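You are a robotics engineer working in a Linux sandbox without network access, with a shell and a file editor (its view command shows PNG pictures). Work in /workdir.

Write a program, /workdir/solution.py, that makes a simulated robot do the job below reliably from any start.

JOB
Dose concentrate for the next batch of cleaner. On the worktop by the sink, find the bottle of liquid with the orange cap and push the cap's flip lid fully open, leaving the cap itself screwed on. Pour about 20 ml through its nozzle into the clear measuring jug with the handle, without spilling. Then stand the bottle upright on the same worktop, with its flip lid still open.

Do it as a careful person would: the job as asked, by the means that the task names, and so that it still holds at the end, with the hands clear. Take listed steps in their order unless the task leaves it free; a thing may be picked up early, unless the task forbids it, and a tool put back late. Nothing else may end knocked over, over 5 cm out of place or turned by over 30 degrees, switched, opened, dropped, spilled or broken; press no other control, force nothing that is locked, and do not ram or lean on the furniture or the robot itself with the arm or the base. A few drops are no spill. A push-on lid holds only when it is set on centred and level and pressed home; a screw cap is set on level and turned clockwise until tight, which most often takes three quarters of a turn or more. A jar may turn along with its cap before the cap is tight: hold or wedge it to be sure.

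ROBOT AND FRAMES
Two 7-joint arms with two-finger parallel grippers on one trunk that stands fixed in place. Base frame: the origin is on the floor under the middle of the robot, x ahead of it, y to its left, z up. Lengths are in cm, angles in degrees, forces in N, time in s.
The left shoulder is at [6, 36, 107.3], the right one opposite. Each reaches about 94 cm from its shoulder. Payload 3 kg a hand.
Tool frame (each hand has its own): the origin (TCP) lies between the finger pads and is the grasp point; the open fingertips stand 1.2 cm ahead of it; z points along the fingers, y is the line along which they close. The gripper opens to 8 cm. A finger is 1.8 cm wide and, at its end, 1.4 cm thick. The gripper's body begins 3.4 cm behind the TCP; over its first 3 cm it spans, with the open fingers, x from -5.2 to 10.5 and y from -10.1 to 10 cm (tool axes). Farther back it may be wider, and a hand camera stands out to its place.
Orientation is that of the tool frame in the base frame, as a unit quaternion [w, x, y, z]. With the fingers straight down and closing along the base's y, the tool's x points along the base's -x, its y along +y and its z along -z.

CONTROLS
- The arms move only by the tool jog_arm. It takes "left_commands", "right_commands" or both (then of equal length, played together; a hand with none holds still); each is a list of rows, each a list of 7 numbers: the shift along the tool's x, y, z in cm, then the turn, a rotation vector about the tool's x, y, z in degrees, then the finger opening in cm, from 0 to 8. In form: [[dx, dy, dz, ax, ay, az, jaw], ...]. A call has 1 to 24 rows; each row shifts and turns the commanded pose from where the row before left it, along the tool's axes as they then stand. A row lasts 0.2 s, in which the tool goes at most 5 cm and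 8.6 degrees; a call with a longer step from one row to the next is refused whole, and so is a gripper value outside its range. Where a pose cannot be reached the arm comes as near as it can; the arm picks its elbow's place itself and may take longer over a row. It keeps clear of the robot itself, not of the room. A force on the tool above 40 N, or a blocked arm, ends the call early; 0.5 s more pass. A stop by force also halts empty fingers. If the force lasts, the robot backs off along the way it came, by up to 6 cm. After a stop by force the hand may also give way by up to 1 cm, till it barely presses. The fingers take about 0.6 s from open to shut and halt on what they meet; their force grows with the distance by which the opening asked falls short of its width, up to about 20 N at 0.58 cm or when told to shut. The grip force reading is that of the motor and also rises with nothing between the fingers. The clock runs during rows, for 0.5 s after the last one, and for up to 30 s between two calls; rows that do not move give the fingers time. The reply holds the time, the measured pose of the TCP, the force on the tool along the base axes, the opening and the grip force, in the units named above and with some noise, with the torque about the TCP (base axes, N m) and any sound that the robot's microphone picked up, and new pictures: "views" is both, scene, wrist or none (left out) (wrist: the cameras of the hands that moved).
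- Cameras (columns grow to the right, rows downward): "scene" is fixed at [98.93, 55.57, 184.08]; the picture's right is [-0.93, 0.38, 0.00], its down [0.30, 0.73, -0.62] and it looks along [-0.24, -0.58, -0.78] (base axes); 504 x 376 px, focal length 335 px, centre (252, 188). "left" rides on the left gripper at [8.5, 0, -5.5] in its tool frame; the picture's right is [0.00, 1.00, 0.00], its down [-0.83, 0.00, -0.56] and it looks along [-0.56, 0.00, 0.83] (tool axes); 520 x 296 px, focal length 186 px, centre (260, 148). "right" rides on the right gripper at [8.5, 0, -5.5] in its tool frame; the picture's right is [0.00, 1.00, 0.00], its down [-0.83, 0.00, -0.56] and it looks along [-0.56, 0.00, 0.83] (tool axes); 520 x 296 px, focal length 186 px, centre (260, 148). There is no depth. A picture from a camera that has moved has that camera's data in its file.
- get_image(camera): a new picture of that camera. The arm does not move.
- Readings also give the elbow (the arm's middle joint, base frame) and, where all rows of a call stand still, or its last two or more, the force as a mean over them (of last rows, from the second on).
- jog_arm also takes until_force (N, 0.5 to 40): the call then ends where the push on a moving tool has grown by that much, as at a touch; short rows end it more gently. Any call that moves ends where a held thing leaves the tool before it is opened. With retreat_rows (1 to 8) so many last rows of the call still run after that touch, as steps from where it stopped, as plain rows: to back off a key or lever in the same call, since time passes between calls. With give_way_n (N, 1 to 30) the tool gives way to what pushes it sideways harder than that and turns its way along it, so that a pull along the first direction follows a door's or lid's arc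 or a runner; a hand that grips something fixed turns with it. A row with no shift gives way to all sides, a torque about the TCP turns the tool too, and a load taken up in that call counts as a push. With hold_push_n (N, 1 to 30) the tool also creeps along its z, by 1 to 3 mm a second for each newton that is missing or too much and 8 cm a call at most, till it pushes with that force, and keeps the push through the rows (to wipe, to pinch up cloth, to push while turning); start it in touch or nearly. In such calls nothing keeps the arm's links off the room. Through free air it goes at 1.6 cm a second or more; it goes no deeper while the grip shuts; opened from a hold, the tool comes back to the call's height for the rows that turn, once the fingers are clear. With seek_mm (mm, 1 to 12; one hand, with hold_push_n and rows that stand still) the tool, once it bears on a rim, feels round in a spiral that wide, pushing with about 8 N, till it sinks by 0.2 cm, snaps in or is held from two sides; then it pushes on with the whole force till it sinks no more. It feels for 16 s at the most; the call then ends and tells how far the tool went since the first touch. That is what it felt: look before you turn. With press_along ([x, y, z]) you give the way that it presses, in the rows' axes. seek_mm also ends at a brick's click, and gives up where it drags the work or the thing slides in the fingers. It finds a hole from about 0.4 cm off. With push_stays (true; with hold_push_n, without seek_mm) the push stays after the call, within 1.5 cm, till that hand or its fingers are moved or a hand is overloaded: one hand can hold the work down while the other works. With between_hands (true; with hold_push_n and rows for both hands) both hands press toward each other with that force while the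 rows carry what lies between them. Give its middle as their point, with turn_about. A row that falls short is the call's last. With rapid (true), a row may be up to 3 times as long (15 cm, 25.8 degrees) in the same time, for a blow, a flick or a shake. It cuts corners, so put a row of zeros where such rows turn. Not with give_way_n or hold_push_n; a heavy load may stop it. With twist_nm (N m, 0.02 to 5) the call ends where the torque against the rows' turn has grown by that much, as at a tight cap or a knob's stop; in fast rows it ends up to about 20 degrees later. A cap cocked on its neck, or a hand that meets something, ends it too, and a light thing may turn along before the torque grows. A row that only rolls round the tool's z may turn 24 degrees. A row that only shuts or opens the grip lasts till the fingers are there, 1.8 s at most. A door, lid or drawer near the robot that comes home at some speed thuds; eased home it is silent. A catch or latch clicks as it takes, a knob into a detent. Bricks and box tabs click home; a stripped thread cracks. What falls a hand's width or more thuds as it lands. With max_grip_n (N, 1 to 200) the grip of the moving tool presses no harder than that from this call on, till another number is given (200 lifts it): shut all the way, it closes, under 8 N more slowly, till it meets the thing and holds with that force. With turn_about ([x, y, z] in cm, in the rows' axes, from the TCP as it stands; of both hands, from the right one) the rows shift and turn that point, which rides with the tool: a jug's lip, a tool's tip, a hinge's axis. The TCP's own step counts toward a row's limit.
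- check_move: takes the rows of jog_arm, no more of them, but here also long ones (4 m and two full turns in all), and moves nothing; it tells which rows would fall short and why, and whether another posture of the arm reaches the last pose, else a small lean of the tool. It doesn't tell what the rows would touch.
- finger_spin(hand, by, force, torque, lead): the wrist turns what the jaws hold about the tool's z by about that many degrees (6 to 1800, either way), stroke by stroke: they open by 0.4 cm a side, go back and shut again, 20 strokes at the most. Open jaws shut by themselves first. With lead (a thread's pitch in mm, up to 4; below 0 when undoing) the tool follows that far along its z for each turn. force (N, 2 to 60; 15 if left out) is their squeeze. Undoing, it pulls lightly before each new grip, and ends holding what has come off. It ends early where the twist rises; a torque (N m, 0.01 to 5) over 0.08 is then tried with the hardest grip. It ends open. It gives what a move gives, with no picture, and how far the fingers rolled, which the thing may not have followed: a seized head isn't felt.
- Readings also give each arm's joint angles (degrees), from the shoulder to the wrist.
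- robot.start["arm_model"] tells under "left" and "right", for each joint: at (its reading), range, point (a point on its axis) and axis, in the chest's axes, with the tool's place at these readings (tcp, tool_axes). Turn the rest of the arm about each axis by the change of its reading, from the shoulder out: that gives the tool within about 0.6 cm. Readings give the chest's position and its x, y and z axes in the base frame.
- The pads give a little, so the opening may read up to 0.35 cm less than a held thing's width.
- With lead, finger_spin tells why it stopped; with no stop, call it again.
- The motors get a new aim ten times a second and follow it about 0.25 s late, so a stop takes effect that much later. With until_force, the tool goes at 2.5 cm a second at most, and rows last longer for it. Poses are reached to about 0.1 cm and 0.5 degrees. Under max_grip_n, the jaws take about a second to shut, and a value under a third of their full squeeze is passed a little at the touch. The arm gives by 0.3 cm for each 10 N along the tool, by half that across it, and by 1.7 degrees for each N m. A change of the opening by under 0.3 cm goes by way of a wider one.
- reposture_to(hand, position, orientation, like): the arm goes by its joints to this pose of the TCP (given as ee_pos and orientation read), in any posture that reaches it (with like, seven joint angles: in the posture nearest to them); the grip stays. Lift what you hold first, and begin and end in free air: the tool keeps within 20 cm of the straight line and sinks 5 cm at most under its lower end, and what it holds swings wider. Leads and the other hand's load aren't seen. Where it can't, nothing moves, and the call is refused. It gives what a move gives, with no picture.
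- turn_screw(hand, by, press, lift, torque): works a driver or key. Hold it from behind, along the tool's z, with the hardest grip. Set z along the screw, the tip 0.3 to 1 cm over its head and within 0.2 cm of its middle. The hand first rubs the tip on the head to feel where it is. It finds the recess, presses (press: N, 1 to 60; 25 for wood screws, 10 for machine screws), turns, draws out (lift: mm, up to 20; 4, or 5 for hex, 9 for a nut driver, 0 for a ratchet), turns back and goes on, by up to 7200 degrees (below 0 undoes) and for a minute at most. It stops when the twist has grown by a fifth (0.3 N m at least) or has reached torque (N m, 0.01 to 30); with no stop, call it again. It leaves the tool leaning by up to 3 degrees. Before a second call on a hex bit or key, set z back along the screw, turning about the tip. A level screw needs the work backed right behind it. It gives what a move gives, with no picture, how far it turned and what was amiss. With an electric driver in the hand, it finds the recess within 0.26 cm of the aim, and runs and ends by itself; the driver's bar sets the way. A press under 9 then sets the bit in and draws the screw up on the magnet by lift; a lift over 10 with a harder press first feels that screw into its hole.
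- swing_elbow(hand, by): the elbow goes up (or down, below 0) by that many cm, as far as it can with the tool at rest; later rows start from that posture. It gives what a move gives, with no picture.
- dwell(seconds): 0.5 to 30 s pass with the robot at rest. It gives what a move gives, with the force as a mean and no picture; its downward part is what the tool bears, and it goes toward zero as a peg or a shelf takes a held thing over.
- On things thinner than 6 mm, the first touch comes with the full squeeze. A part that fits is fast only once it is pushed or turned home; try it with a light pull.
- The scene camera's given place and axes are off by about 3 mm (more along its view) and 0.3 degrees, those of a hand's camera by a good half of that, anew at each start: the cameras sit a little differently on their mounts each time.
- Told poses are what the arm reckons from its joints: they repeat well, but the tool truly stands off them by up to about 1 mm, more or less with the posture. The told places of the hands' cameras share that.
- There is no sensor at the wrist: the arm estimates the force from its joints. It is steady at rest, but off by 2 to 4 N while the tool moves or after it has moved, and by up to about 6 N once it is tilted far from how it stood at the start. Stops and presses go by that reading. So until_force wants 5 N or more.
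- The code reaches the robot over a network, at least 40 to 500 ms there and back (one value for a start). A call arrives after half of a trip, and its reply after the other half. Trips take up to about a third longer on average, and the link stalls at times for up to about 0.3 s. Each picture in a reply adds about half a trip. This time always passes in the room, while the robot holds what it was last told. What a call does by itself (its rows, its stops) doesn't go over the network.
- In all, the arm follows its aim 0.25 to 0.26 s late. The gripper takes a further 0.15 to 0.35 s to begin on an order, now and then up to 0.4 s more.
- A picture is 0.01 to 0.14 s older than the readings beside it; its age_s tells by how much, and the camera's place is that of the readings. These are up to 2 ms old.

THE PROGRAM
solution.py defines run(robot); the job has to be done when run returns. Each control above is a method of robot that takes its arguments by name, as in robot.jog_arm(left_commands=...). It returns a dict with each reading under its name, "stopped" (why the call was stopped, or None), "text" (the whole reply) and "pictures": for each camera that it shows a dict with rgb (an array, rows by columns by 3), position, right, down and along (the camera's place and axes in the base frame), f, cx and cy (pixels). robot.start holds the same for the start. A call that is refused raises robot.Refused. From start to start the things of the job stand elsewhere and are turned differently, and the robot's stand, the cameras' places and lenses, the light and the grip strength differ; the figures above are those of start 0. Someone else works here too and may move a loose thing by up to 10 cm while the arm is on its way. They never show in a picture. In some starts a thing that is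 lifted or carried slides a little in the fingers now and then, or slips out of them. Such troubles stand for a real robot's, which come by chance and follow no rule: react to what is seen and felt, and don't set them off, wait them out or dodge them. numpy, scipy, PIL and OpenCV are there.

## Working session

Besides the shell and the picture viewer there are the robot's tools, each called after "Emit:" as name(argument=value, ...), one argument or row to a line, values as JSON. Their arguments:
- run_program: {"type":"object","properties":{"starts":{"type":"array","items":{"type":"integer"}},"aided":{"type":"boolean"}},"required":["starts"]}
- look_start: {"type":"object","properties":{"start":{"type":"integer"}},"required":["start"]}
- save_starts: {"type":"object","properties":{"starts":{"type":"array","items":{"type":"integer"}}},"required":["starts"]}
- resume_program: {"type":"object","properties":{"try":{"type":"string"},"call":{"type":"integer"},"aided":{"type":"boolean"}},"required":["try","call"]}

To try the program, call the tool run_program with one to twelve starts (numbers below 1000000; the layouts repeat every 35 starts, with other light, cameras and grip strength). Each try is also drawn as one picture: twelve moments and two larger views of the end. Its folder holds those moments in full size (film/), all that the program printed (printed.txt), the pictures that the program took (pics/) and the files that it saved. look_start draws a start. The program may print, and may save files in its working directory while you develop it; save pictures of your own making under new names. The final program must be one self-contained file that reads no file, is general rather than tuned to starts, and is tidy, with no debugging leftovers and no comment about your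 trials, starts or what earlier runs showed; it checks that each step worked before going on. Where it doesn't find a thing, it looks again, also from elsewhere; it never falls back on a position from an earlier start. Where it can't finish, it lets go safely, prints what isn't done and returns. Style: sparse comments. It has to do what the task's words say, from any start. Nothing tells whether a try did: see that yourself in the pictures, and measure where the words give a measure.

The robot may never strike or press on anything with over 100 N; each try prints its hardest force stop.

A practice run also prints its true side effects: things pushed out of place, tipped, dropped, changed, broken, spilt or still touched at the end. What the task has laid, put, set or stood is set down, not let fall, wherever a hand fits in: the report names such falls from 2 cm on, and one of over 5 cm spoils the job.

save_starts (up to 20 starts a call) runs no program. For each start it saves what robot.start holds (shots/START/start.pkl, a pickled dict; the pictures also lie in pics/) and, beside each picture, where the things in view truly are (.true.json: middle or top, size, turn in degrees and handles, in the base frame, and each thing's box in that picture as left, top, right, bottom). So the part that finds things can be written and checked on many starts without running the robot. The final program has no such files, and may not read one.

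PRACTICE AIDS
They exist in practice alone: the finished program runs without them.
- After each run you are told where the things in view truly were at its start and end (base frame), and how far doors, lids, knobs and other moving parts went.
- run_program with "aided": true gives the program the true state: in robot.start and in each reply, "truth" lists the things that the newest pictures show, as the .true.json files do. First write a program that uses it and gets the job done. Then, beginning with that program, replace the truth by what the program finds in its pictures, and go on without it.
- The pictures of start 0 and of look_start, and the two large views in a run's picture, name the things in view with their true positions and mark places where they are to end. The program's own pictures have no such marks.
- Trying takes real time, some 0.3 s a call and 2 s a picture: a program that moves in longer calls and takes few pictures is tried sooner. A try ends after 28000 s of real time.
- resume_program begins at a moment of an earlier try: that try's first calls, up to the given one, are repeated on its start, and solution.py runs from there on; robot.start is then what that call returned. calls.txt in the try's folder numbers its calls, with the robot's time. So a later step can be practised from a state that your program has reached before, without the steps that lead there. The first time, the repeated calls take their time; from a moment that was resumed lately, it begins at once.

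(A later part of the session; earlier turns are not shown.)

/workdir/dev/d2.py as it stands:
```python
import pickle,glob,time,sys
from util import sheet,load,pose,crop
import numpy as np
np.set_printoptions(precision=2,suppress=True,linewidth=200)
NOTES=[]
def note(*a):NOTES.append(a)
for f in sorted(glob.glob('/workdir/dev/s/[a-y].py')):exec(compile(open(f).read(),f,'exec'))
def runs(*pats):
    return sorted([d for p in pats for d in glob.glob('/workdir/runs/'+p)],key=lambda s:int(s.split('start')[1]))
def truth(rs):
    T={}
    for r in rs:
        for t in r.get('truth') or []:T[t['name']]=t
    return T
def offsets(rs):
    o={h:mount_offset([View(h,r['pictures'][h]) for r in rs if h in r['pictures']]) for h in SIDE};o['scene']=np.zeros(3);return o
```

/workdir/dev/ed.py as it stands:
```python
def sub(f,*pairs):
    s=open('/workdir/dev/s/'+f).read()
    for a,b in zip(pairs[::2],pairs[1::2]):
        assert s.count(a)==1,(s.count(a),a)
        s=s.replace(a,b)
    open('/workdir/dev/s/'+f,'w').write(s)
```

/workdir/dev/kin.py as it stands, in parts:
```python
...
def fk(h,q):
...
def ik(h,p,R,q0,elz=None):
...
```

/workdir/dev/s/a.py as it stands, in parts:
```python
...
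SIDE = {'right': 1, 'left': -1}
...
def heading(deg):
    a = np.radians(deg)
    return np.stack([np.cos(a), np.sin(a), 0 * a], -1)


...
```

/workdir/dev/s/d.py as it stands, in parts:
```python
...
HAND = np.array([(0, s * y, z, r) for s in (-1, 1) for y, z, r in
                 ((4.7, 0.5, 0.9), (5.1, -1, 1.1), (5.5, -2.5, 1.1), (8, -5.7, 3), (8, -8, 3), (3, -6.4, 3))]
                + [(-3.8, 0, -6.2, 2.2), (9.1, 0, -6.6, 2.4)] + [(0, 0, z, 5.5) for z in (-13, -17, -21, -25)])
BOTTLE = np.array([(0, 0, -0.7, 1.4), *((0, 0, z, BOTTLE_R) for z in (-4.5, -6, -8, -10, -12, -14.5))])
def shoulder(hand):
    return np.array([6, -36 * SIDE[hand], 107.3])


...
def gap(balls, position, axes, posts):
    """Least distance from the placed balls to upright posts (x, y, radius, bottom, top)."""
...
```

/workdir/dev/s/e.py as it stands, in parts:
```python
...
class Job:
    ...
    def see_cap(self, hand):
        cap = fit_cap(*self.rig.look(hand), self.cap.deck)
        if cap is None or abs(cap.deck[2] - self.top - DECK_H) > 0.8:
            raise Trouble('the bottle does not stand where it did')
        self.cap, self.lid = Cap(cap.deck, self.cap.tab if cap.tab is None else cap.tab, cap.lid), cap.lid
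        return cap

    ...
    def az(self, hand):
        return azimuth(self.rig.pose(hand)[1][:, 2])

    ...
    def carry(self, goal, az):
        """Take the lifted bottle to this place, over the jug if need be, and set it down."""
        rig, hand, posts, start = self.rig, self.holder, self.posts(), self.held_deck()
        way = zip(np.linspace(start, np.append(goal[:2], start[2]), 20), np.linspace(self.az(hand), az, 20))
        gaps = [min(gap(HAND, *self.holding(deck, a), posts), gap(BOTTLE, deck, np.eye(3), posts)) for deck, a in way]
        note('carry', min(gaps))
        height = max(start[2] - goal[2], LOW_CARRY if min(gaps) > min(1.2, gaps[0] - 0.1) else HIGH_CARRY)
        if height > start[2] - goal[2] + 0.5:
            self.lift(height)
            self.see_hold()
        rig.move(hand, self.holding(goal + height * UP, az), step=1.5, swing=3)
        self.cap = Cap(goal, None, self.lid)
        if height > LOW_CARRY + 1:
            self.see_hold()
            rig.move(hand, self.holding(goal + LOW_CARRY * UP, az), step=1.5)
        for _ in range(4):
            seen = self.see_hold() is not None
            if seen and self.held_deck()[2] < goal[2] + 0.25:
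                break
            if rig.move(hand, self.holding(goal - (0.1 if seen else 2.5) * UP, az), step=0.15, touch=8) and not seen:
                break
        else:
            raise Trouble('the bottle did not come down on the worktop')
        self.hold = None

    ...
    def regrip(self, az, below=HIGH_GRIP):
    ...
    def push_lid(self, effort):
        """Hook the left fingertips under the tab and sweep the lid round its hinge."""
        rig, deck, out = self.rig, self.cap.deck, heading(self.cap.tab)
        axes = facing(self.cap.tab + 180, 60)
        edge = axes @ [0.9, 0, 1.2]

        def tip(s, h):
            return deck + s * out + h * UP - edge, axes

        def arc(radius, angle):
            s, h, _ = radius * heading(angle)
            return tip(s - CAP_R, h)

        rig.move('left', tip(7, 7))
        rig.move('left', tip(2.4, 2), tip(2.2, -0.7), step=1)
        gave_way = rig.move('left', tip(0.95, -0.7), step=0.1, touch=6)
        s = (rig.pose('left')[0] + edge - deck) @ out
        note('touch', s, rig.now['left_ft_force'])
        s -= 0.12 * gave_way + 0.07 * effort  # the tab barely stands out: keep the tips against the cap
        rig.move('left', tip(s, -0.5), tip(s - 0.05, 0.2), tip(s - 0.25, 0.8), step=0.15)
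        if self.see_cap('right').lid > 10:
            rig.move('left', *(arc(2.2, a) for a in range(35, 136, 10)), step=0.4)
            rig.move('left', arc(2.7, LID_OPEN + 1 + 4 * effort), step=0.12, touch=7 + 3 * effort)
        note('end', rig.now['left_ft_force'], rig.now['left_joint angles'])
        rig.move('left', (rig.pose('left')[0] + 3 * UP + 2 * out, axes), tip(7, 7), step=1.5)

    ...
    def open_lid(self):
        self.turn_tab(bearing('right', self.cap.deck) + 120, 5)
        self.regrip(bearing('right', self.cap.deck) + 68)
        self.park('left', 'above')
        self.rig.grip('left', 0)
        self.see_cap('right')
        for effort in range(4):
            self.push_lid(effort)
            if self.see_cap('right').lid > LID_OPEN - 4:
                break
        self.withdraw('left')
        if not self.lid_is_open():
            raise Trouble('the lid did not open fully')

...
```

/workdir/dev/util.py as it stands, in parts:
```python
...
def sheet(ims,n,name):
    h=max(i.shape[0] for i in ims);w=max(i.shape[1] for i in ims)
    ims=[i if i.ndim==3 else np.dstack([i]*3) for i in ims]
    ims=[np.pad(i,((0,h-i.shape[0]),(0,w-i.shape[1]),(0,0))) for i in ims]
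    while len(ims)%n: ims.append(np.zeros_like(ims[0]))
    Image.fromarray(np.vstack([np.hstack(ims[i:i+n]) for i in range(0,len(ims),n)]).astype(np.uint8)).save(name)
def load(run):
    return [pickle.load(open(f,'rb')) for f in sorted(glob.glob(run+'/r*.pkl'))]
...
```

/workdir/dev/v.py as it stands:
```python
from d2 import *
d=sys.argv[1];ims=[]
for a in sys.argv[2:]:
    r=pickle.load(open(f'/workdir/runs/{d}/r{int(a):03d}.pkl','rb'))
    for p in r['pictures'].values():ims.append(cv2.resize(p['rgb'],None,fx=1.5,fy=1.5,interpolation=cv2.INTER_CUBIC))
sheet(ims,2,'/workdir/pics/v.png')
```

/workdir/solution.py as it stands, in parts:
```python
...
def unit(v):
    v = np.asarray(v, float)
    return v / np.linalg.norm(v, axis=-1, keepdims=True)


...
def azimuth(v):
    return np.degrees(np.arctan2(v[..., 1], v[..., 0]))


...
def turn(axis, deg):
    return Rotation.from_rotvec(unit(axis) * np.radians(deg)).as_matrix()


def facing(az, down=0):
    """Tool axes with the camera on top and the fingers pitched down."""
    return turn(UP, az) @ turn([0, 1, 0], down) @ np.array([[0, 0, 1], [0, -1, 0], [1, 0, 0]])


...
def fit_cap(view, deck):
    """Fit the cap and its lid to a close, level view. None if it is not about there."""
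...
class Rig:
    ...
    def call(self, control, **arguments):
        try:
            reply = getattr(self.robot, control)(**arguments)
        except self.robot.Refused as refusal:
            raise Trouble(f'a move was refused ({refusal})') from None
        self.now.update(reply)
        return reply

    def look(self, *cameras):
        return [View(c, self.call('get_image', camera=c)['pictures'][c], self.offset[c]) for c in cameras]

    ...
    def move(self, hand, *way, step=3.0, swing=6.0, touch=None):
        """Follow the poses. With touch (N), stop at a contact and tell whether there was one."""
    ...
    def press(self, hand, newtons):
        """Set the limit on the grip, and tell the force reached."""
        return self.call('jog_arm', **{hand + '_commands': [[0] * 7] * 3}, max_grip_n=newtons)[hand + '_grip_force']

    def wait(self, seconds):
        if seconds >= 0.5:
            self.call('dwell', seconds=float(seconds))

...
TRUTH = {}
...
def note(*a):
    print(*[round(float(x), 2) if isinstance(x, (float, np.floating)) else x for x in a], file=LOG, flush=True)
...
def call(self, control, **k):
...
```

```bash
cd /workdir/dev; python - <<'E'
from ed import sub
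sub('e.py',
"""        if self.see_cap('right').lid > 10:
""","""        cap = fit_cap(*rig.look('right'), deck)
        note('popped', cap)
        if cap is None or cap.lid > 10:
""",
"""            self.push_lid(effort)
            if self.see_cap""","""            self.push_lid(effort)
            self.regrip(self.az('right'))  # lets the bottle settle if the push has tilted it
            if self.see_cap""",
"(0.1 if seen else 2.5)","(0.1 if seen else 3.5)")
E
grep -E "^  > (9[5-9]|10[0-4]) " ../runs/021_start10/log.txt | cut -c1-120; grep -E "^  > 14[0-9] " ../runs/021_start1/log.txt | cut -c1-120
cat > x6.py <<'E'
def run(robot):
    rig = Rig(robot); rig.look('scene')
    c = np.array(TRUTH['concentrate bottle']['centre']); a = unit((np.array([86.0, 2.0, 94.1]) - c) * [1, 1, 0])
    c[2] = 94.2
    axes = turn(a, 20) @ facing(azimuth(a), 90)
    p = c + 2.6 * a - 0.4 * axes[:, 2]
    note(axes)
    rig.move('right', (p - 18 * axes[:, 2], axes)); rig.look('right', 'left')
    rig.move('right', (p - 8 * axes[:, 2], axes)); rig.look('right', 'left')
    rig.move('right', (p, axes), step=0.5); rig.look('right', 'left', 'scene')
    rig.jaw['right'] = 0
    for f in FORCES:
        note('force', rig.press('right', f), rig.now['right_width'])
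        rig.look('right', 'left'); rig.wait(8); rig.look('right', 'left')
    rig.jaw['right'] = 8
    rig.call('jog_arm', right_commands=[[0] * 6 + [8]])
    rig.move('right', (p - 18 * axes[:, 2], axes), step=1); rig.look('right')
FORCES = (4,)
E
cat s/[a-z].py x6.py > ../solution.py
```

```text
  > 95 143.2 jog_ l [ 57.   30.  132.1] q [   9  -31   -2  131   -4   32 -176] el 139 F [1.2, 0.8, 1.5] w 8.01
  > 96 144.6 jog_ r [ 66.3  -0.6 117.4] q [-41  51  77  99  51  52  70] el 126 F [0.8, 0.1, 0.2] w 7.98
  > 97 146.3 jog_ r [ 66.9  -5.5 117.4] q [-46  50  77 100  50  57  70] el 126 F [-0.7, 1.1, 0.9] w 7.98
  > 98 149.3 jog_ r [ 56.1 -21.9 124.1] q [-104   50  128  140   81   12   59] el 131 F [-2.2, 1.6, -1.6] w 7.98
  > 99 150.9 jog_ r [ 55.9 -22.1 123.9] q [-104   51  128  141   82   12   58] el 131 F [-1.9, 1.2, -0.1] w 7.98
  > 100 157.3 repo r [ 57. -30. 132.] q [   7  -31    0  131   -3   32 -176] el 139 F [-1.6, 1.6, -2.0] w 7.98
  > 102 158.4 jog_ l [ 57.1  30.  132. ] q [   9  -31   -2  131   -4   33 -176] el 139 F [0.0, 1.5, 2.4] w 8.01
  > 104 161.4 jog_ r [ 74.1 -13.2 125.1] q [  12    7    7   99   -6   32 -172] el 138 F [0.3, 0.3, -2.4] w 7.98
  > 140 207.3 jog_ r [ 65.5   0.1 117.5] q [-41  51  78 100  50  52  71] el 126 F [-1.0, 3.3, 2.7] w 0.0
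  > 141 208.3 jog_ l [ 57.   30.1 132. ] q [  10  -31   -3  131   -5   32 -175] el 139 F [0.3, 1.2, -0.6] w 8.0
  > 142 209.8 jog_ r [ 65.4   0.1 117.5] q [-41  51  78 100  50  52  70] el 126 F [-1.5, 3.9, 3.3] w 7.96
  > 143 211.6 jog_ r [ 66.2  -4.8 117.6] q [-46  50  78 100  49  56  71] el 126 F [-1.7, 5.0, 2.3] w 7.96
  > 144 214.0 jog_ r [ 56. -22. 124.] q [-104   51  128  141   80   11   60] el 131 F [-0.4, 4.0, 3.3] w 7.96
  > 145 214.8 jog_ r [ 56. -22. 124.] q [-104   51  128  141   80   11   60] el 131 F [-0.2, 4.6, 3.4] w 7.96
  > 146 221.0 repo r [ 57.  -29.9 132. ] q [   7  -31    0  131   -3   32 -176] el 139 F [-2.7, 1.5, 1.8] w 7.96
  > 148 221.9 jog_ l [ 57.  30. 132.] q [  10  -31   -2  131   -5   32 -174] el 139 F [1.4, 1.8, -0.9] w 8.0
```

Emit:
resume_program(
  try="021_start10",
  call=102,
  aided=true,
)

```text
start 10: the program crashed; ended at 163 s after 2 calls; force stops 0; side effects: concentrate bottle tipped; concentrate bottle was dropped, not set down; picture: runs/022_start10/film.png
truly, at the start (base frame, cm): flip lid of the concentrate bottle middle [76.0, -19.4, 107.3], turned to -0.0 degrees (shut 0.0, open 150.0); concentrate bottle middle [76.0, -19.4, 98.8], turned 155.0 degrees; measuring jug middle [74.1, 13.2, 98.2], turned -2.0 degrees; right sink unit worktop top [90.8, -14.2, 91.0], turned -90.0 degrees; orange cap middle [76.0, -19.4, 106.3], turned 155.0 degrees
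truly, at the end (base frame, cm): flip lid of the concentrate bottle middle [86.7, -0.6, 94.8], turned to 150.0 degrees (shut 0.0, open 150.0); concentrate bottle middle [78.5, 2.4, 94.1], turned 86.0 degrees; measuring jug middle [74.1, 13.2, 98.2], turned -2.0 degrees; right sink unit worktop top [90.8, -14.2, 91.0], turned -90.0 degrees; orange cap middle [86.0, 2.0, 94.1], turned 86.0 degrees; stirring paddle middle [91.9, -17.0, 100.1], turned 0.0 degrees; steel pot middle [91.9, -15.0, 96.5], turned 0.0 degrees; flip lid of the empty stock bottle middle [107.9, -13.0, 107.3], turned to -0.0 degrees (shut 0.0, open 150.0); white cap middle [107.9, -13.0, 106.3], turned -70.0 degrees; empty stock bottle middle [107.9, -13.0, 98.8], turned -70.0 degrees; batch pad middle [77.0, -31.0, 91.4], turned -90.0 degrees; top right sink unit drawer middle [84.5, -17.8, 77.8], slid to 0.0 (shut 0.0, open 47.5); ink pad middle [98.0, -35.0, 91.8], turned -90.0 degrees
truly, parts that move: flip lid of the concentrate bottle turns from 0 (shut) to 150 (open) degrees: -0 at the start, -0 to 150 on the way, 150 at the end; flip lid of the empty stock bottle turns from 0 (shut) to 150 (open) degrees: -0 at the start, -0 to -0 on the way, -0 at the end; top right sink unit drawer slides from 0 (shut) to 475 (open) mm: 0 at the start, 0 to 0 on the way, 0 at the end; second right sink unit drawer slides from 0 (shut) to 475 (open) mm: 0 at the start, 0 to 0 on the way, 0 at the end
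Traceback (most recent call last):
  File "solution.py", line 1045, in run
    rig.move('right', (p - 18 * axes[:, 2], axes)); rig.look('right', 'left')
    ~~~~~~~~^^^^^^^^^^^^^^^^^^^^^^^^^^^^^^^^^^^^^^
  File "solution.py", line 456, in move
    raise Trouble(reply['stopped'] or f'the {hand} hand fell short')
<run_path>.Trouble: the right hand fell short
```

```bash
cd /workdir/dev; cat ../runs/022_start10/log.txt | cut -c1-260; ls ../runs | tail -3
```

```text
   T lid 150.0
   T measuring jug [74.1, 13.2, 98.2] yaw -2.0 tilt 0
[[ 1.   -0.05  0.02]
 [-0.05 -0.94  0.34]
 [ 0.   -0.34 -0.94]]
   # right hand out of reach, approached as far as the arm can: row 14 (row 14: the arm is stretched; short by 1.4 cm and 2.0 degrees)
  > 2 162.6 jog_ r [ 79.8  -4.9 112.2] q [  16   59    8   23   10   89 -157] el 117 F [0.5, 0.1, 1.6] w 7.98
   T orange cap [86.0, 2.0, 94.1] tab -4.0 tilt 90
   T steel pot [91.9, -15.0, 96.5] yaw 0.0 tilt 0
021_start5
021_start7
022_start10
```

```bash
cd /workdir/dev; sed -i 's/facing(azimuth(a), 90)/facing(azimuth(a), 81)/; s/- 0.4 \* axes/- 0.6 * axes/' x6.py; cat s/[a-z].py x6.py > ../solution.py
```

```text
(no output)
```

Emit:
resume_program(
  try="021_start10",
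  call=102,
  aided=true,
)

```text
start 10: the program ran to its end; ended at 188 s after 20 calls; force stops 0; side effects: concentrate bottle tipped; concentrate bottle was dropped, not set down; picture: runs/023_start10/film.png
truly, at the start (base frame, cm): flip lid of the concentrate bottle middle [76.0, -19.4, 107.3], turned to -0.0 degrees (shut 0.0, open 150.0); concentrate bottle middle [76.0, -19.4, 98.8], turned 155.0 degrees; measuring jug middle [74.1, 13.2, 98.2], turned -2.0 degrees; right sink unit worktop top [90.8, -14.2, 91.0], turned -90.0 degrees; orange cap middle [76.0, -19.4, 106.3], turned 155.0 degrees
truly, at the end (base frame, cm): flip lid of the concentrate bottle middle [86.6, -0.6, 94.8], turned to 150.0 degrees (shut 0.0, open 150.0); concentrate bottle middle [78.5, 2.4, 94.1], turned 86.0 degrees; measuring jug middle [74.1, 13.2, 98.2], turned -2.0 degrees; right sink unit worktop top [90.8, -14.2, 91.0], turned -90.0 degrees; orange cap middle [86.0, 2.0, 94.1], turned 86.0 degrees; stirring paddle middle [91.9, -17.0, 100.1], turned 0.0 degrees; steel pot middle [91.9, -15.0, 96.5], turned 0.0 degrees; flip lid of the empty stock bottle middle [107.9, -13.0, 107.3], turned to -0.0 degrees (shut 0.0, open 150.0); white cap middle [107.9, -13.0, 106.3], turned -70.0 degrees; batch pad middle [77.0, -31.0, 91.4], turned -90.0 degrees; empty stock bottle middle [107.9, -13.0, 98.8], turned -70.0 degrees; top right sink unit drawer middle [84.5, -17.8, 77.8], slid to 0.0 (shut 0.0, open 47.5); ink pad middle [98.0, -35.0, 91.8], turned -90.0 degrees
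truly, parts that move: flip lid of the concentrate bottle turns from 0 (shut) to 150 (open) degrees: -0 at the start, -0 to 150 on the way, 150 at the end; flip lid of the empty stock bottle turns from 0 (shut) to 150 (open) degrees: -0 at the start, -0 to -0 on the way, -0 at the end; top right sink unit drawer slides from 0 (shut) to 475 (open) mm: 0 at the start, 0 to 0 on the way, 0 at the end; second right sink unit drawer slides from 0 (shut) to 475 (open) mm: 0 at the start, 0 to 0 on the way, 0 at the end
```

```bash
cd /workdir/dev; grep -v "T steel" ../runs/023_start10/log.txt | cut -c1-160; python v.py 023_start10 3 6 9 10 16 17
```

```text
   T lid 150.0
   T measuring jug [74.1, 13.2, 98.2] yaw -2.0 tilt 0
[[ 0.98 -0.05  0.17]
 [-0.11 -0.94  0.33]
 [ 0.15 -0.34 -0.93]]
  > 2 162.1 jog_ r [ 77.7  -3.8 111.6] q [  15   36   10   66    9   62 -157] el 128 F [-0.3, 0.6, 1.3] w 7.98
   T orange cap [86.0, 2.0, 94.1] tab -4.0 tilt 90
  > 5 163.9 jog_ r [ 79.7  -0.4 102.2] q [  17   46   10   64    8   54 -156] el 124 F [0.2, 1.0, -0.2] w 7.98
  > 8 168.3 jog_ r [81.   2.  94.6] q [  19   57   10   55    6   52 -155] el 118 F [-0.2, 0.9, 1.7] w 7.98
  > 12 172.6 jog_ r [81.   2.  94.6] q [  19   56   10   56    6   51 -155] el 118 F [0.0, 0.8, -0.5] w 6.37
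force 4.1 6.37
  > 18 183.3 jog_ r [81.   2.  94.6] q [  19   56   10   56    6   51 -155] el 118 F [-0.4, 0.1, -1.1] w 7.96
  > 19 187.7 jog_ r [ 77.8  -3.8 111.5] q [  15   36   10   66   10   62 -157] el 128 F [-0.6, 0.8, -2.1] w 7.96
```

View /workdir/pics/v.png

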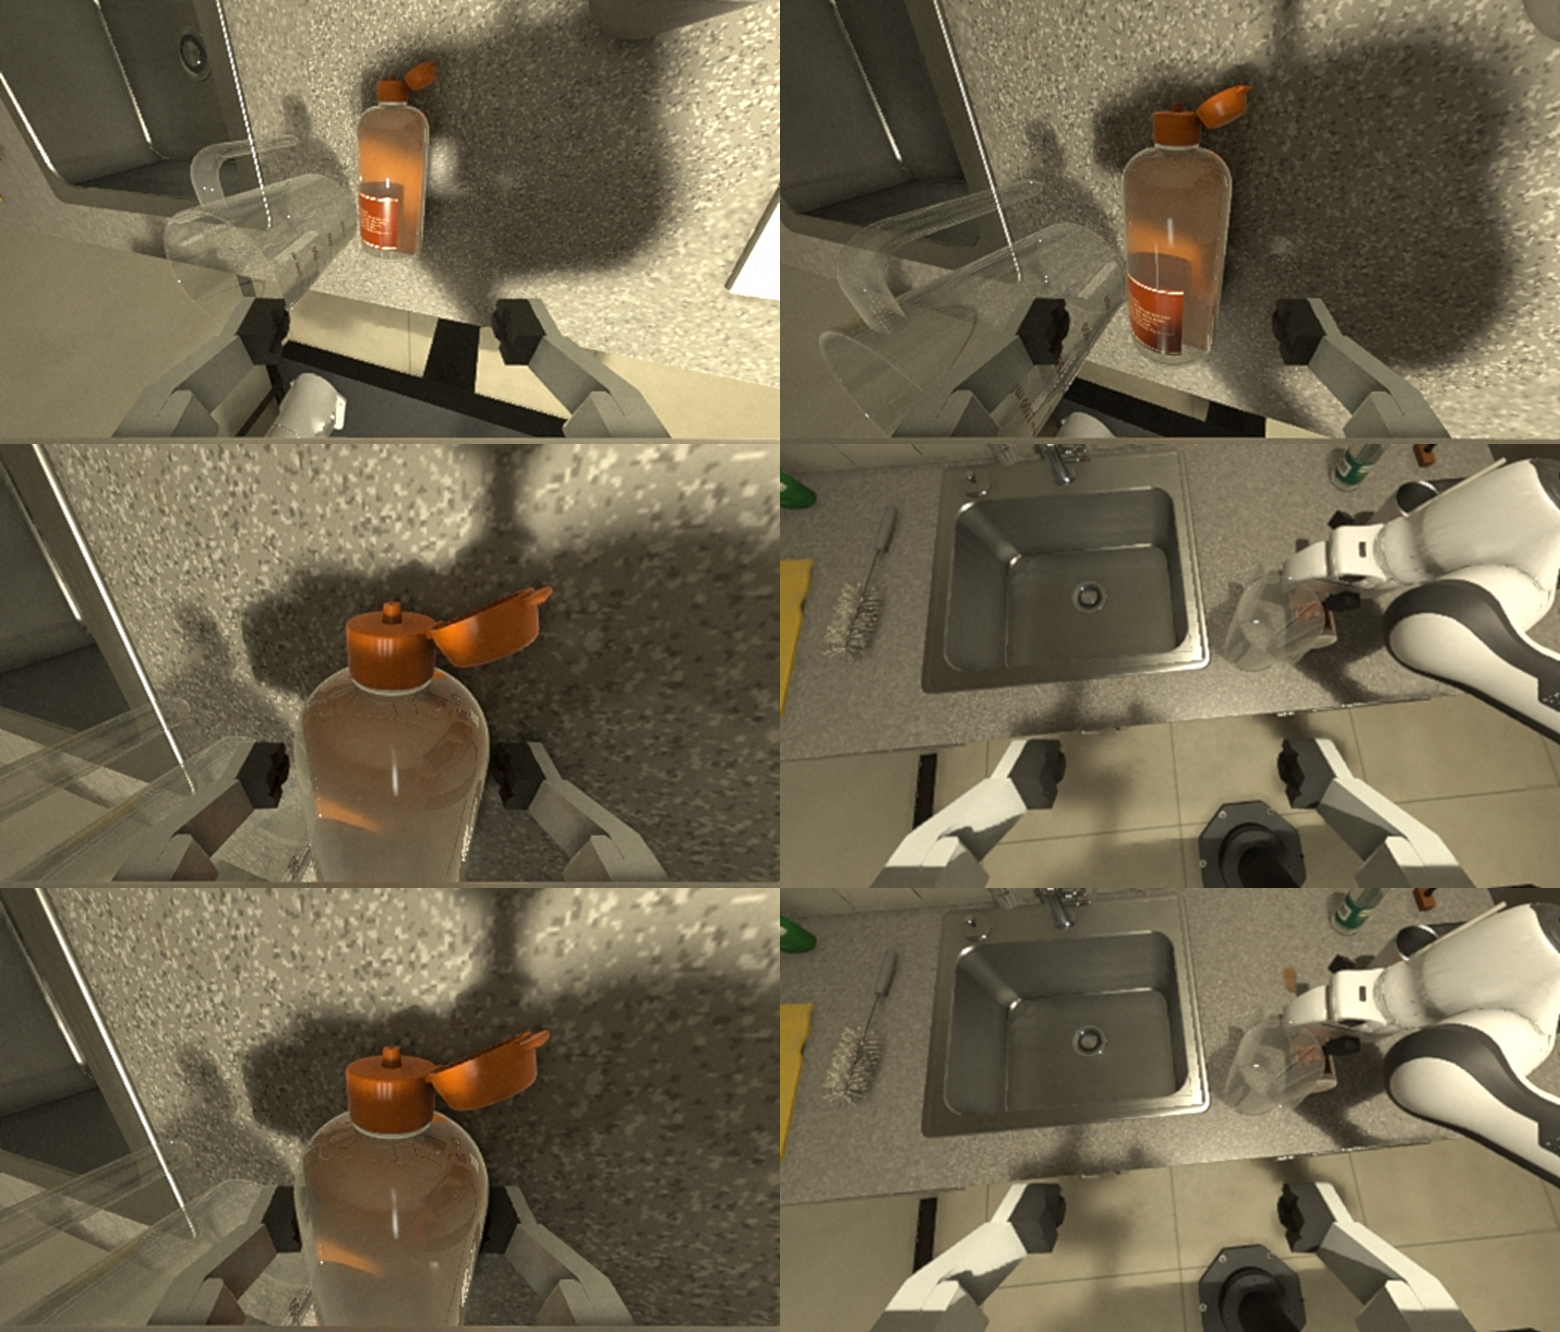

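```bash
cd /workdir/dev; cat > t17.py <<'E'
from d2 import *
ims=[]
for a in (10,14,17):
    r=pickle.load(open(f'/workdir/runs/023_start10/r{a:03d}.pkl','rb'))
    p=r['pictures']['left']['rgb']; print(r['time_s'])
    ims.append(cv2.resize(p[30:90,310:370],None,fx=6,fy=6,interpolation=cv2.INTER_CUBIC))
sheet(ims,3,'/workdir/pics/v.png')
E
python t17.py
cat > k4.py <<'E'
from kin import *
np.set_printoptions(precision=0,suppress=True,linewidth=200)
for q7 in (-205,-180,-140,-90,-45,0,45,90,115):
    q0=np.array([7,-5,0,90,0,95,q7]);p,R,_,_=fk('right',q0)
    R2=R@turn([0,1,0],25); q0,e=ik('right',p,R2,q0.astype(float))
    for q1 in ([-105,50,128,140,83,12,58],[-41,51,78,100,50,52,71]):
        print(q7,np.array([np.degrees(np.arccos(fk('right',q)[1][2,0])) for q in np.linspace(q0,q1,11)]))
E
python k4.py
```

```text
168.3
172.6
181.7
-205 [ 65.  72.  88. 107. 124. 126. 112.  87.  58.  30.   5.]
-205 [ 65.  73.  86. 102. 116. 120. 110.  88.  61.  31.   1.]
-180 [ 65.  74.  90. 107. 120. 120. 106.  82.  56.  28.   5.]
-180 [ 65.  73.  87. 101. 112. 114. 104.  84.  58.  29.   1.]
-140 [ 65.  76.  90. 104. 112. 108.  94.  73.  50.  25.   5.]
-140 [ 65.  74.  85.  96. 103. 102.  91.  74.  52.  26.   1.]
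-90 [65. 76. 87. 95. 96. 90. 77. 59. 40. 20.  5.]
-90 [65. 72. 80. 86. 87. 84. 75. 60. 42. 22.  1.]
-45 [65. 72. 78. 81. 79. 71. 59. 45. 29. 14.  5.]
-45 [65. 69. 73. 74. 73. 68. 59. 47. 33. 17.  1.]
0 [65. 65. 65. 62. 56. 48. 39. 28. 18.  8.  5.]
0 [65. 65. 64. 61. 57. 51. 43. 34. 23. 12.  1.]
45 [65. 58. 51. 43. 34. 26. 18. 12.  6.  3.  5.]
45 [65. 61. 56. 51. 45. 38. 31. 24. 16.  8.  1.]
90 [65. 59. 52. 44. 36. 28. 22. 16. 11.  8.  5.]
90 [65. 63. 59. 54. 48. 41. 34. 26. 17.  9.  1.]
115 [65. 62. 58. 52. 45. 38. 31. 24. 17. 11.  5.]
115 [65. 65. 63. 59. 54. 47. 39. 30. 21. 11.  1.]
```

View /workdir/pics/v.png

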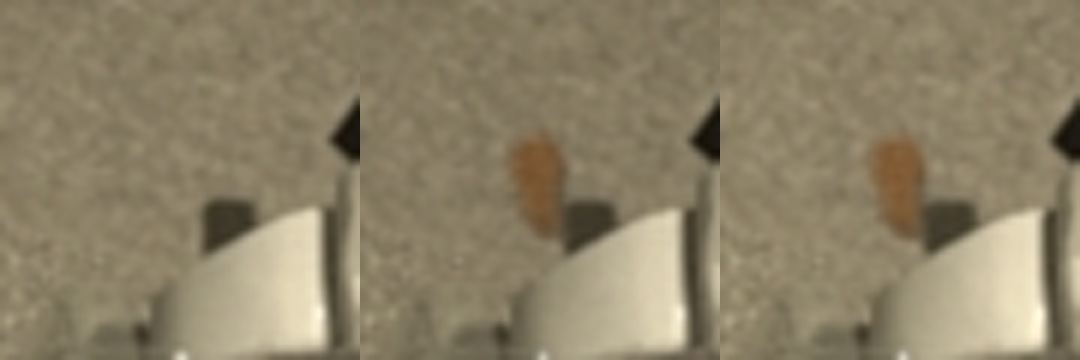

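```bash
cd /workdir/dev; python - <<'E'
s=open('x6.py').read()
a=s.index("    rig.jaw['right'] = 0"); b=s.index("    rig.jaw['right'] = 8")
s=s[:a]+"""    for w in (6.8, 6.3):
        r = rig.call('jog_arm', right_commands=[[0] * 6 + [w]], max_grip_n=3); note('force', r['right_grip_force'])
    rig.wait(3); rig.look('left')
    for f in (3, 4, 5, 6, 7, 8, 10):
        note('force', rig.press('right', f), rig.now['right_width'])
        rig.wait(4); rig.look('left')
"""+s[b:]
open('x6.py','w').write(s)
E
cat s/[a-z].py x6.py > ../solution.py
```

```text
(no output)
```

Emit:
resume_program(
  try="021_start10",
  call=102,
  aided=true,
)

```text
start 10: the program ran to its end; ended at 225 s after 39 calls; force stops 0; side effects: concentrate bottle tipped; concentrate bottle was dropped, not set down; something was spilt; picture: runs/024_start10/film.png
truly, at the start (base frame, cm): flip lid of the concentrate bottle middle [76.0, -19.4, 107.3], turned to -0.0 degrees (shut 0.0, open 150.0); concentrate bottle middle [76.0, -19.4, 98.8], turned 155.0 degrees; measuring jug middle [74.1, 13.2, 98.2], turned -2.0 degrees; right sink unit worktop top [90.8, -14.2, 91.0], turned -90.0 degrees; orange cap middle [76.0, -19.4, 106.3], turned 155.0 degrees
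truly, at the end (base frame, cm): flip lid of the concentrate bottle middle [86.7, -0.6, 94.8], turned to 150.0 degrees (shut 0.0, open 150.0); concentrate bottle middle [78.5, 2.4, 94.1], turned 86.0 degrees; measuring jug middle [74.1, 13.2, 98.2], turned -2.0 degrees; right sink unit worktop top [90.8, -14.2, 91.0], turned -90.0 degrees; orange cap middle [86.0, 2.0, 94.1], turned 86.0 degrees; stirring paddle middle [91.9, -17.0, 100.1], turned 0.0 degrees; steel pot middle [91.9, -15.0, 96.5], turned 0.0 degrees; flip lid of the empty stock bottle middle [107.9, -13.0, 107.3], turned to -0.0 degrees (shut 0.0, open 150.0); white cap middle [107.9, -13.0, 106.3], turned -70.0 degrees; batch pad middle [77.0, -31.0, 91.4], turned -90.0 degrees; empty stock bottle middle [107.9, -13.0, 98.8], turned -70.0 degrees; top right sink unit drawer middle [84.5, -17.8, 77.8], slid to 0.0 (shut 0.0, open 47.5); ink pad middle [98.0, -35.0, 91.8], turned -90.0 degrees
truly, parts that move: flip lid of the concentrate bottle turns from 0 (shut) to 150 (open) degrees: -0 at the start, -0 to 150 on the way, 150 at the end; flip lid of the empty stock bottle turns from 0 (shut) to 150 (open) degrees: -0 at the start, -0 to -0 on the way, -0 at the end; top right sink unit drawer slides from 0 (shut) to 475 (open) mm: 0 at the start, 0 to 0 on the way, 0 at the end; second right sink unit drawer slides from 0 (shut) to 475 (open) mm: 0 at the start, 0 to 0 on the way, 0 at the end
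```

```bash
cd /workdir/dev; grep -E "force|  >" ../runs/024_start10/log.txt | cut -c1-130; cat > t17.py <<'E'
from d2 import *
ims=[]
for f in sorted(glob.glob(f'/workdir/runs/{sys.argv[1]}/r*.pkl')):
    r=pickle.load(open(f,'rb'))
    if 'left' in r['pictures'] and int(f[-7:-4])>9:
        p=r['pictures']['left']['rgb']; print(f[-7:-4],r['time_s'])
        ims.append(cv2.resize(p[20:90,315:365],None,fx=3,fy=3,interpolation=cv2.INTER_CUBIC))
sheet(ims,9,'/workdir/pics/v.png')
E
python t17.py 024_start10
```

```text
  > 2 162.1 jog_ r [ 77.7  -3.8 111.6] q [  15   36   10   66    9   62 -157] el 128 F [-0.3, 0.6, 1.3] w 7.98
  > 5 163.9 jog_ r [ 79.7  -0.4 102.2] q [  17   46   10   64    8   54 -156] el 124 F [0.2, 1.0, -0.2] w 7.98
  > 8 168.3 jog_ r [81.   2.  94.6] q [  19   57   10   55    6   52 -155] el 118 F [0.1, 1.1, 2.5] w 7.98
  > 12 170.9 jog_ r [81.   2.  94.6] q [  19   57   10   56    6   52 -155] el 118 F [-1.6, 0.9, 1.7] w 6.68
force 0.2
  > 13 172.3 jog_ r [81.   2.  94.6] q [  19   57   10   56    6   52 -155] el 118 F [-1.4, 1.2, 0.7] w 6.4
force 0.2
  > 16 177.3 jog_ r [81.   2.  94.6] q [  19   57   10   56    6   51 -155] el 118 F [-1.3, -0.2, 0.6] w 6.37
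force 2.5 6.37
  > 19 183.4 jog_ r [81.   2.  94.6] q [  19   57   10   56    6   51 -155] el 118 F [-1.5, -0.2, 0.2] w 6.37
force 2.9 6.37
  > 22 189.5 jog_ r [81.   2.  94.6] q [  19   57   10   56    6   51 -155] el 118 F [-0.8, -0.3, 0.2] w 6.37
force 3.4 6.37
  > 25 196.1 jog_ r [81.   2.  94.6] q [  19   57   10   56    6   51 -155] el 118 F [-0.7, 0.1, 0.9] w 6.37
force 4.1 6.37
  > 28 202.2 jog_ r [81.   2.  94.6] q [  19   57   10   56    6   51 -155] el 118 F [-1.7, 0.8, 0.4] w 6.37
force 3.9 6.37
  > 31 208.2 jog_ r [81.   2.  94.6] q [  19   57   10   56    6   51 -155] el 118 F [-1.5, 0.3, 0.3] w 6.34
force 8.1 6.34
  > 34 214.3 jog_ r [81.   2.  94.6] q [  19   57   10   56    6   51 -155] el 118 F [0.1, 0.3, -0.1] w 6.34
force 8.0 6.34
  > 37 220.2 jog_ r [81.   2.  94.6] q [  19   57   10   56    6   51 -155] el 118 F [-0.5, 2.2, -0.2] w 8.01
  > 38 224.6 jog_ r [ 77.9  -3.8 111.5] q [  15   36   10   66    9   62 -157] el 128 F [-0.3, 1.4, -2.7] w 8.01
010 168.3
015 175.9
018 182.0
021 188.0
024 194.1
027 200.8
030 206.8
033 212.9
036 218.9
```

View /workdir/pics/v.png

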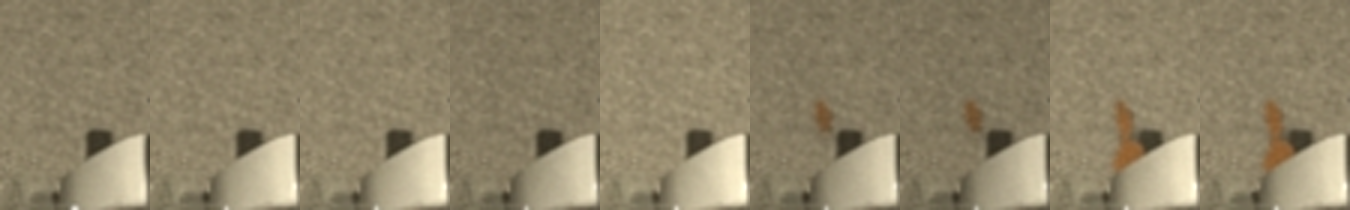

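```bash
cd /workdir/dev; cat > t18.py <<'E'
from d2 import *
import re,itertools
rng=np.random.default_rng(0)
def stretch(hand,p,axes):
    d=(shoulder(hand)-p)@axes+[0,0,20.7]
    return np.hypot(np.hypot(d[0],d[1])-8.8,d[2])
from collections import Counter
tot=Counter()
for d in runs('018*','021*','017_start0'):
    L=open(d+'/log.txt').read()
    vec=lambda s:np.array(s.split(),float)
    spot=vec(re.findall(r'^spot \[(.*?)\]',L,re.M)[0])
    v=re.findall(r'^vessel \[(.*?)\]',L,re.M); jug,pot=vec(v[0]),vec(v[1])
    h=float(re.findall(r'^handle (\S+)',L,re.M)[0])
    T=truth([pickle.load(open(f,'rb')) for f in sorted(glob.glob(d+'/r*.pkl'))[:9]])
    wt=T['right sink unit worktop']; front=(wt.get('top') or wt['centre'])[0]-32.5
    j=Job.__new__(Job); j.jug,j.pot,j.handle,j.top=jug,pot,[h],91; j.cells=np.array([[front,-45,91]]); j.room=np.array([3])
    posts=j.posts(); c=Counter()
    for _ in range(60):
        f=rng.uniform(0,360); az=f+rng.normal(0,20); a=heading(az)
        mid=np.append(spot[:2],94.2)+rng.uniform(6,13)*heading(f)+np.append(rng.normal(0,2,2),0)
        deck=mid+8*a; B=turn(heading(az+90),90)
        for _ in range(20):
            if gap(BOTTLE,deck,B,posts)>0:break
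            deck=deck+0.5*unit((spot-jug)*[1,1,0])
        if (deck-10*a)[0]<front: c['off']+=1; continue
        def ok(belows,pitches,flips):
            for hand,below,roll,pitch,flip in itertools.product(SIDE,belows,(0,12,-12,24,-24),pitches,flips):
                axes=turn(a,roll)@facing(az+flip,90-pitch); p=deck-below*a-0.6*axes[:,2]
                if stretch(hand,p,axes)<70 and gap(HAND,p-np.c_[[0,4,8,12]]*axes[:,2],axes,posts).min()>0.4: return True
        if ok((5.5,7,8.5),(0,8,-8),(0,)): c['direct']+=1
        elif ok((5.5,7,8.5,11,14),(0,8,-8),(0,180)): c['far end']+=1
        elif ok((14.3,),(25,45,60),(0,)): c['pitched']+=1
        else: c['none']+=1
    print(d[-11:],spot,round(front,1),jug,dict(c)); tot+=c
print(tot)
E
python t18.py
```

```text
/017_start0 [ 62.17   0.47 106.92] 53.3 [89.76  0.9  90.91] {'direct': 53, 'off': 7}
/021_start1 [ 67.13   0.44 106.8 ] 58.3 [74.88 11.08 90.96] {'direct': 47, 'none': 1, 'far end': 8, 'off': 3, 'pitched': 1}
/021_start2 [ 72.4   -0.91 106.86] 63.3 [85.69 13.05 91.  ] {'direct': 53, 'far end': 4, 'off': 3}
/018_start3 [ 66.3  -16.82 106.7 ] 58.3 [66.62 -2.02 90.67] {'pitched': 3, 'far end': 8, 'direct': 45, 'off': 4}
/018_start4 [ 72.58  -8.56 106.75] 63.3 [85.74 -0.88 90.97] {'direct': 46, 'far end': 8, 'off': 3, 'pitched': 3}
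/021_start5 [ 62.66  -7.12 106.74] 53.3 [77.03 -0.65 90.91] {'direct': 45, 'far end': 9, 'none': 1, 'off': 3, 'pitched': 2}
/018_start6 [ 61.79 -11.35 106.75] 53.3 [63.89  5.52 90.88] {'off': 3, 'direct': 44, 'pitched': 3, 'far end': 7, 'none': 3}
/021_start7 [ 66.6   -4.74 106.71] 58.3 [79.41  1.67 90.83] {'off': 2, 'direct': 49, 'pitched': 3, 'far end': 6}
/018_start8 [ 66.22   0.23 106.76] 58.3 [87.85 10.2  90.75] {'direct': 53, 'far end': 3, 'off': 4}
021_start10 [ 66.16  -0.44 106.76] 58.3 [72.7  13.2  90.92] {'direct': 49, 'pitched': 2, 'off': 6, 'far end': 3}
018_start11 [ 66.86 -21.23 106.77] 58.3 [66.63 -6.02 90.97] {'direct': 43, 'off': 3, 'none': 3, 'far end': 8, 'pitched': 3}
021_start12 [ 62.4    0.35 106.76] 53.3 [81.76 24.69 90.92] {'direct': 57, 'off': 3}
018_start13 [ 66.67   0.38 106.74] 58.3 [91.74 12.39 90.88] {'direct': 55, 'off': 5}
Counter({'direct': 639, 'far end': 64, 'off': 49, 'pitched': 20, 'none': 8})
```

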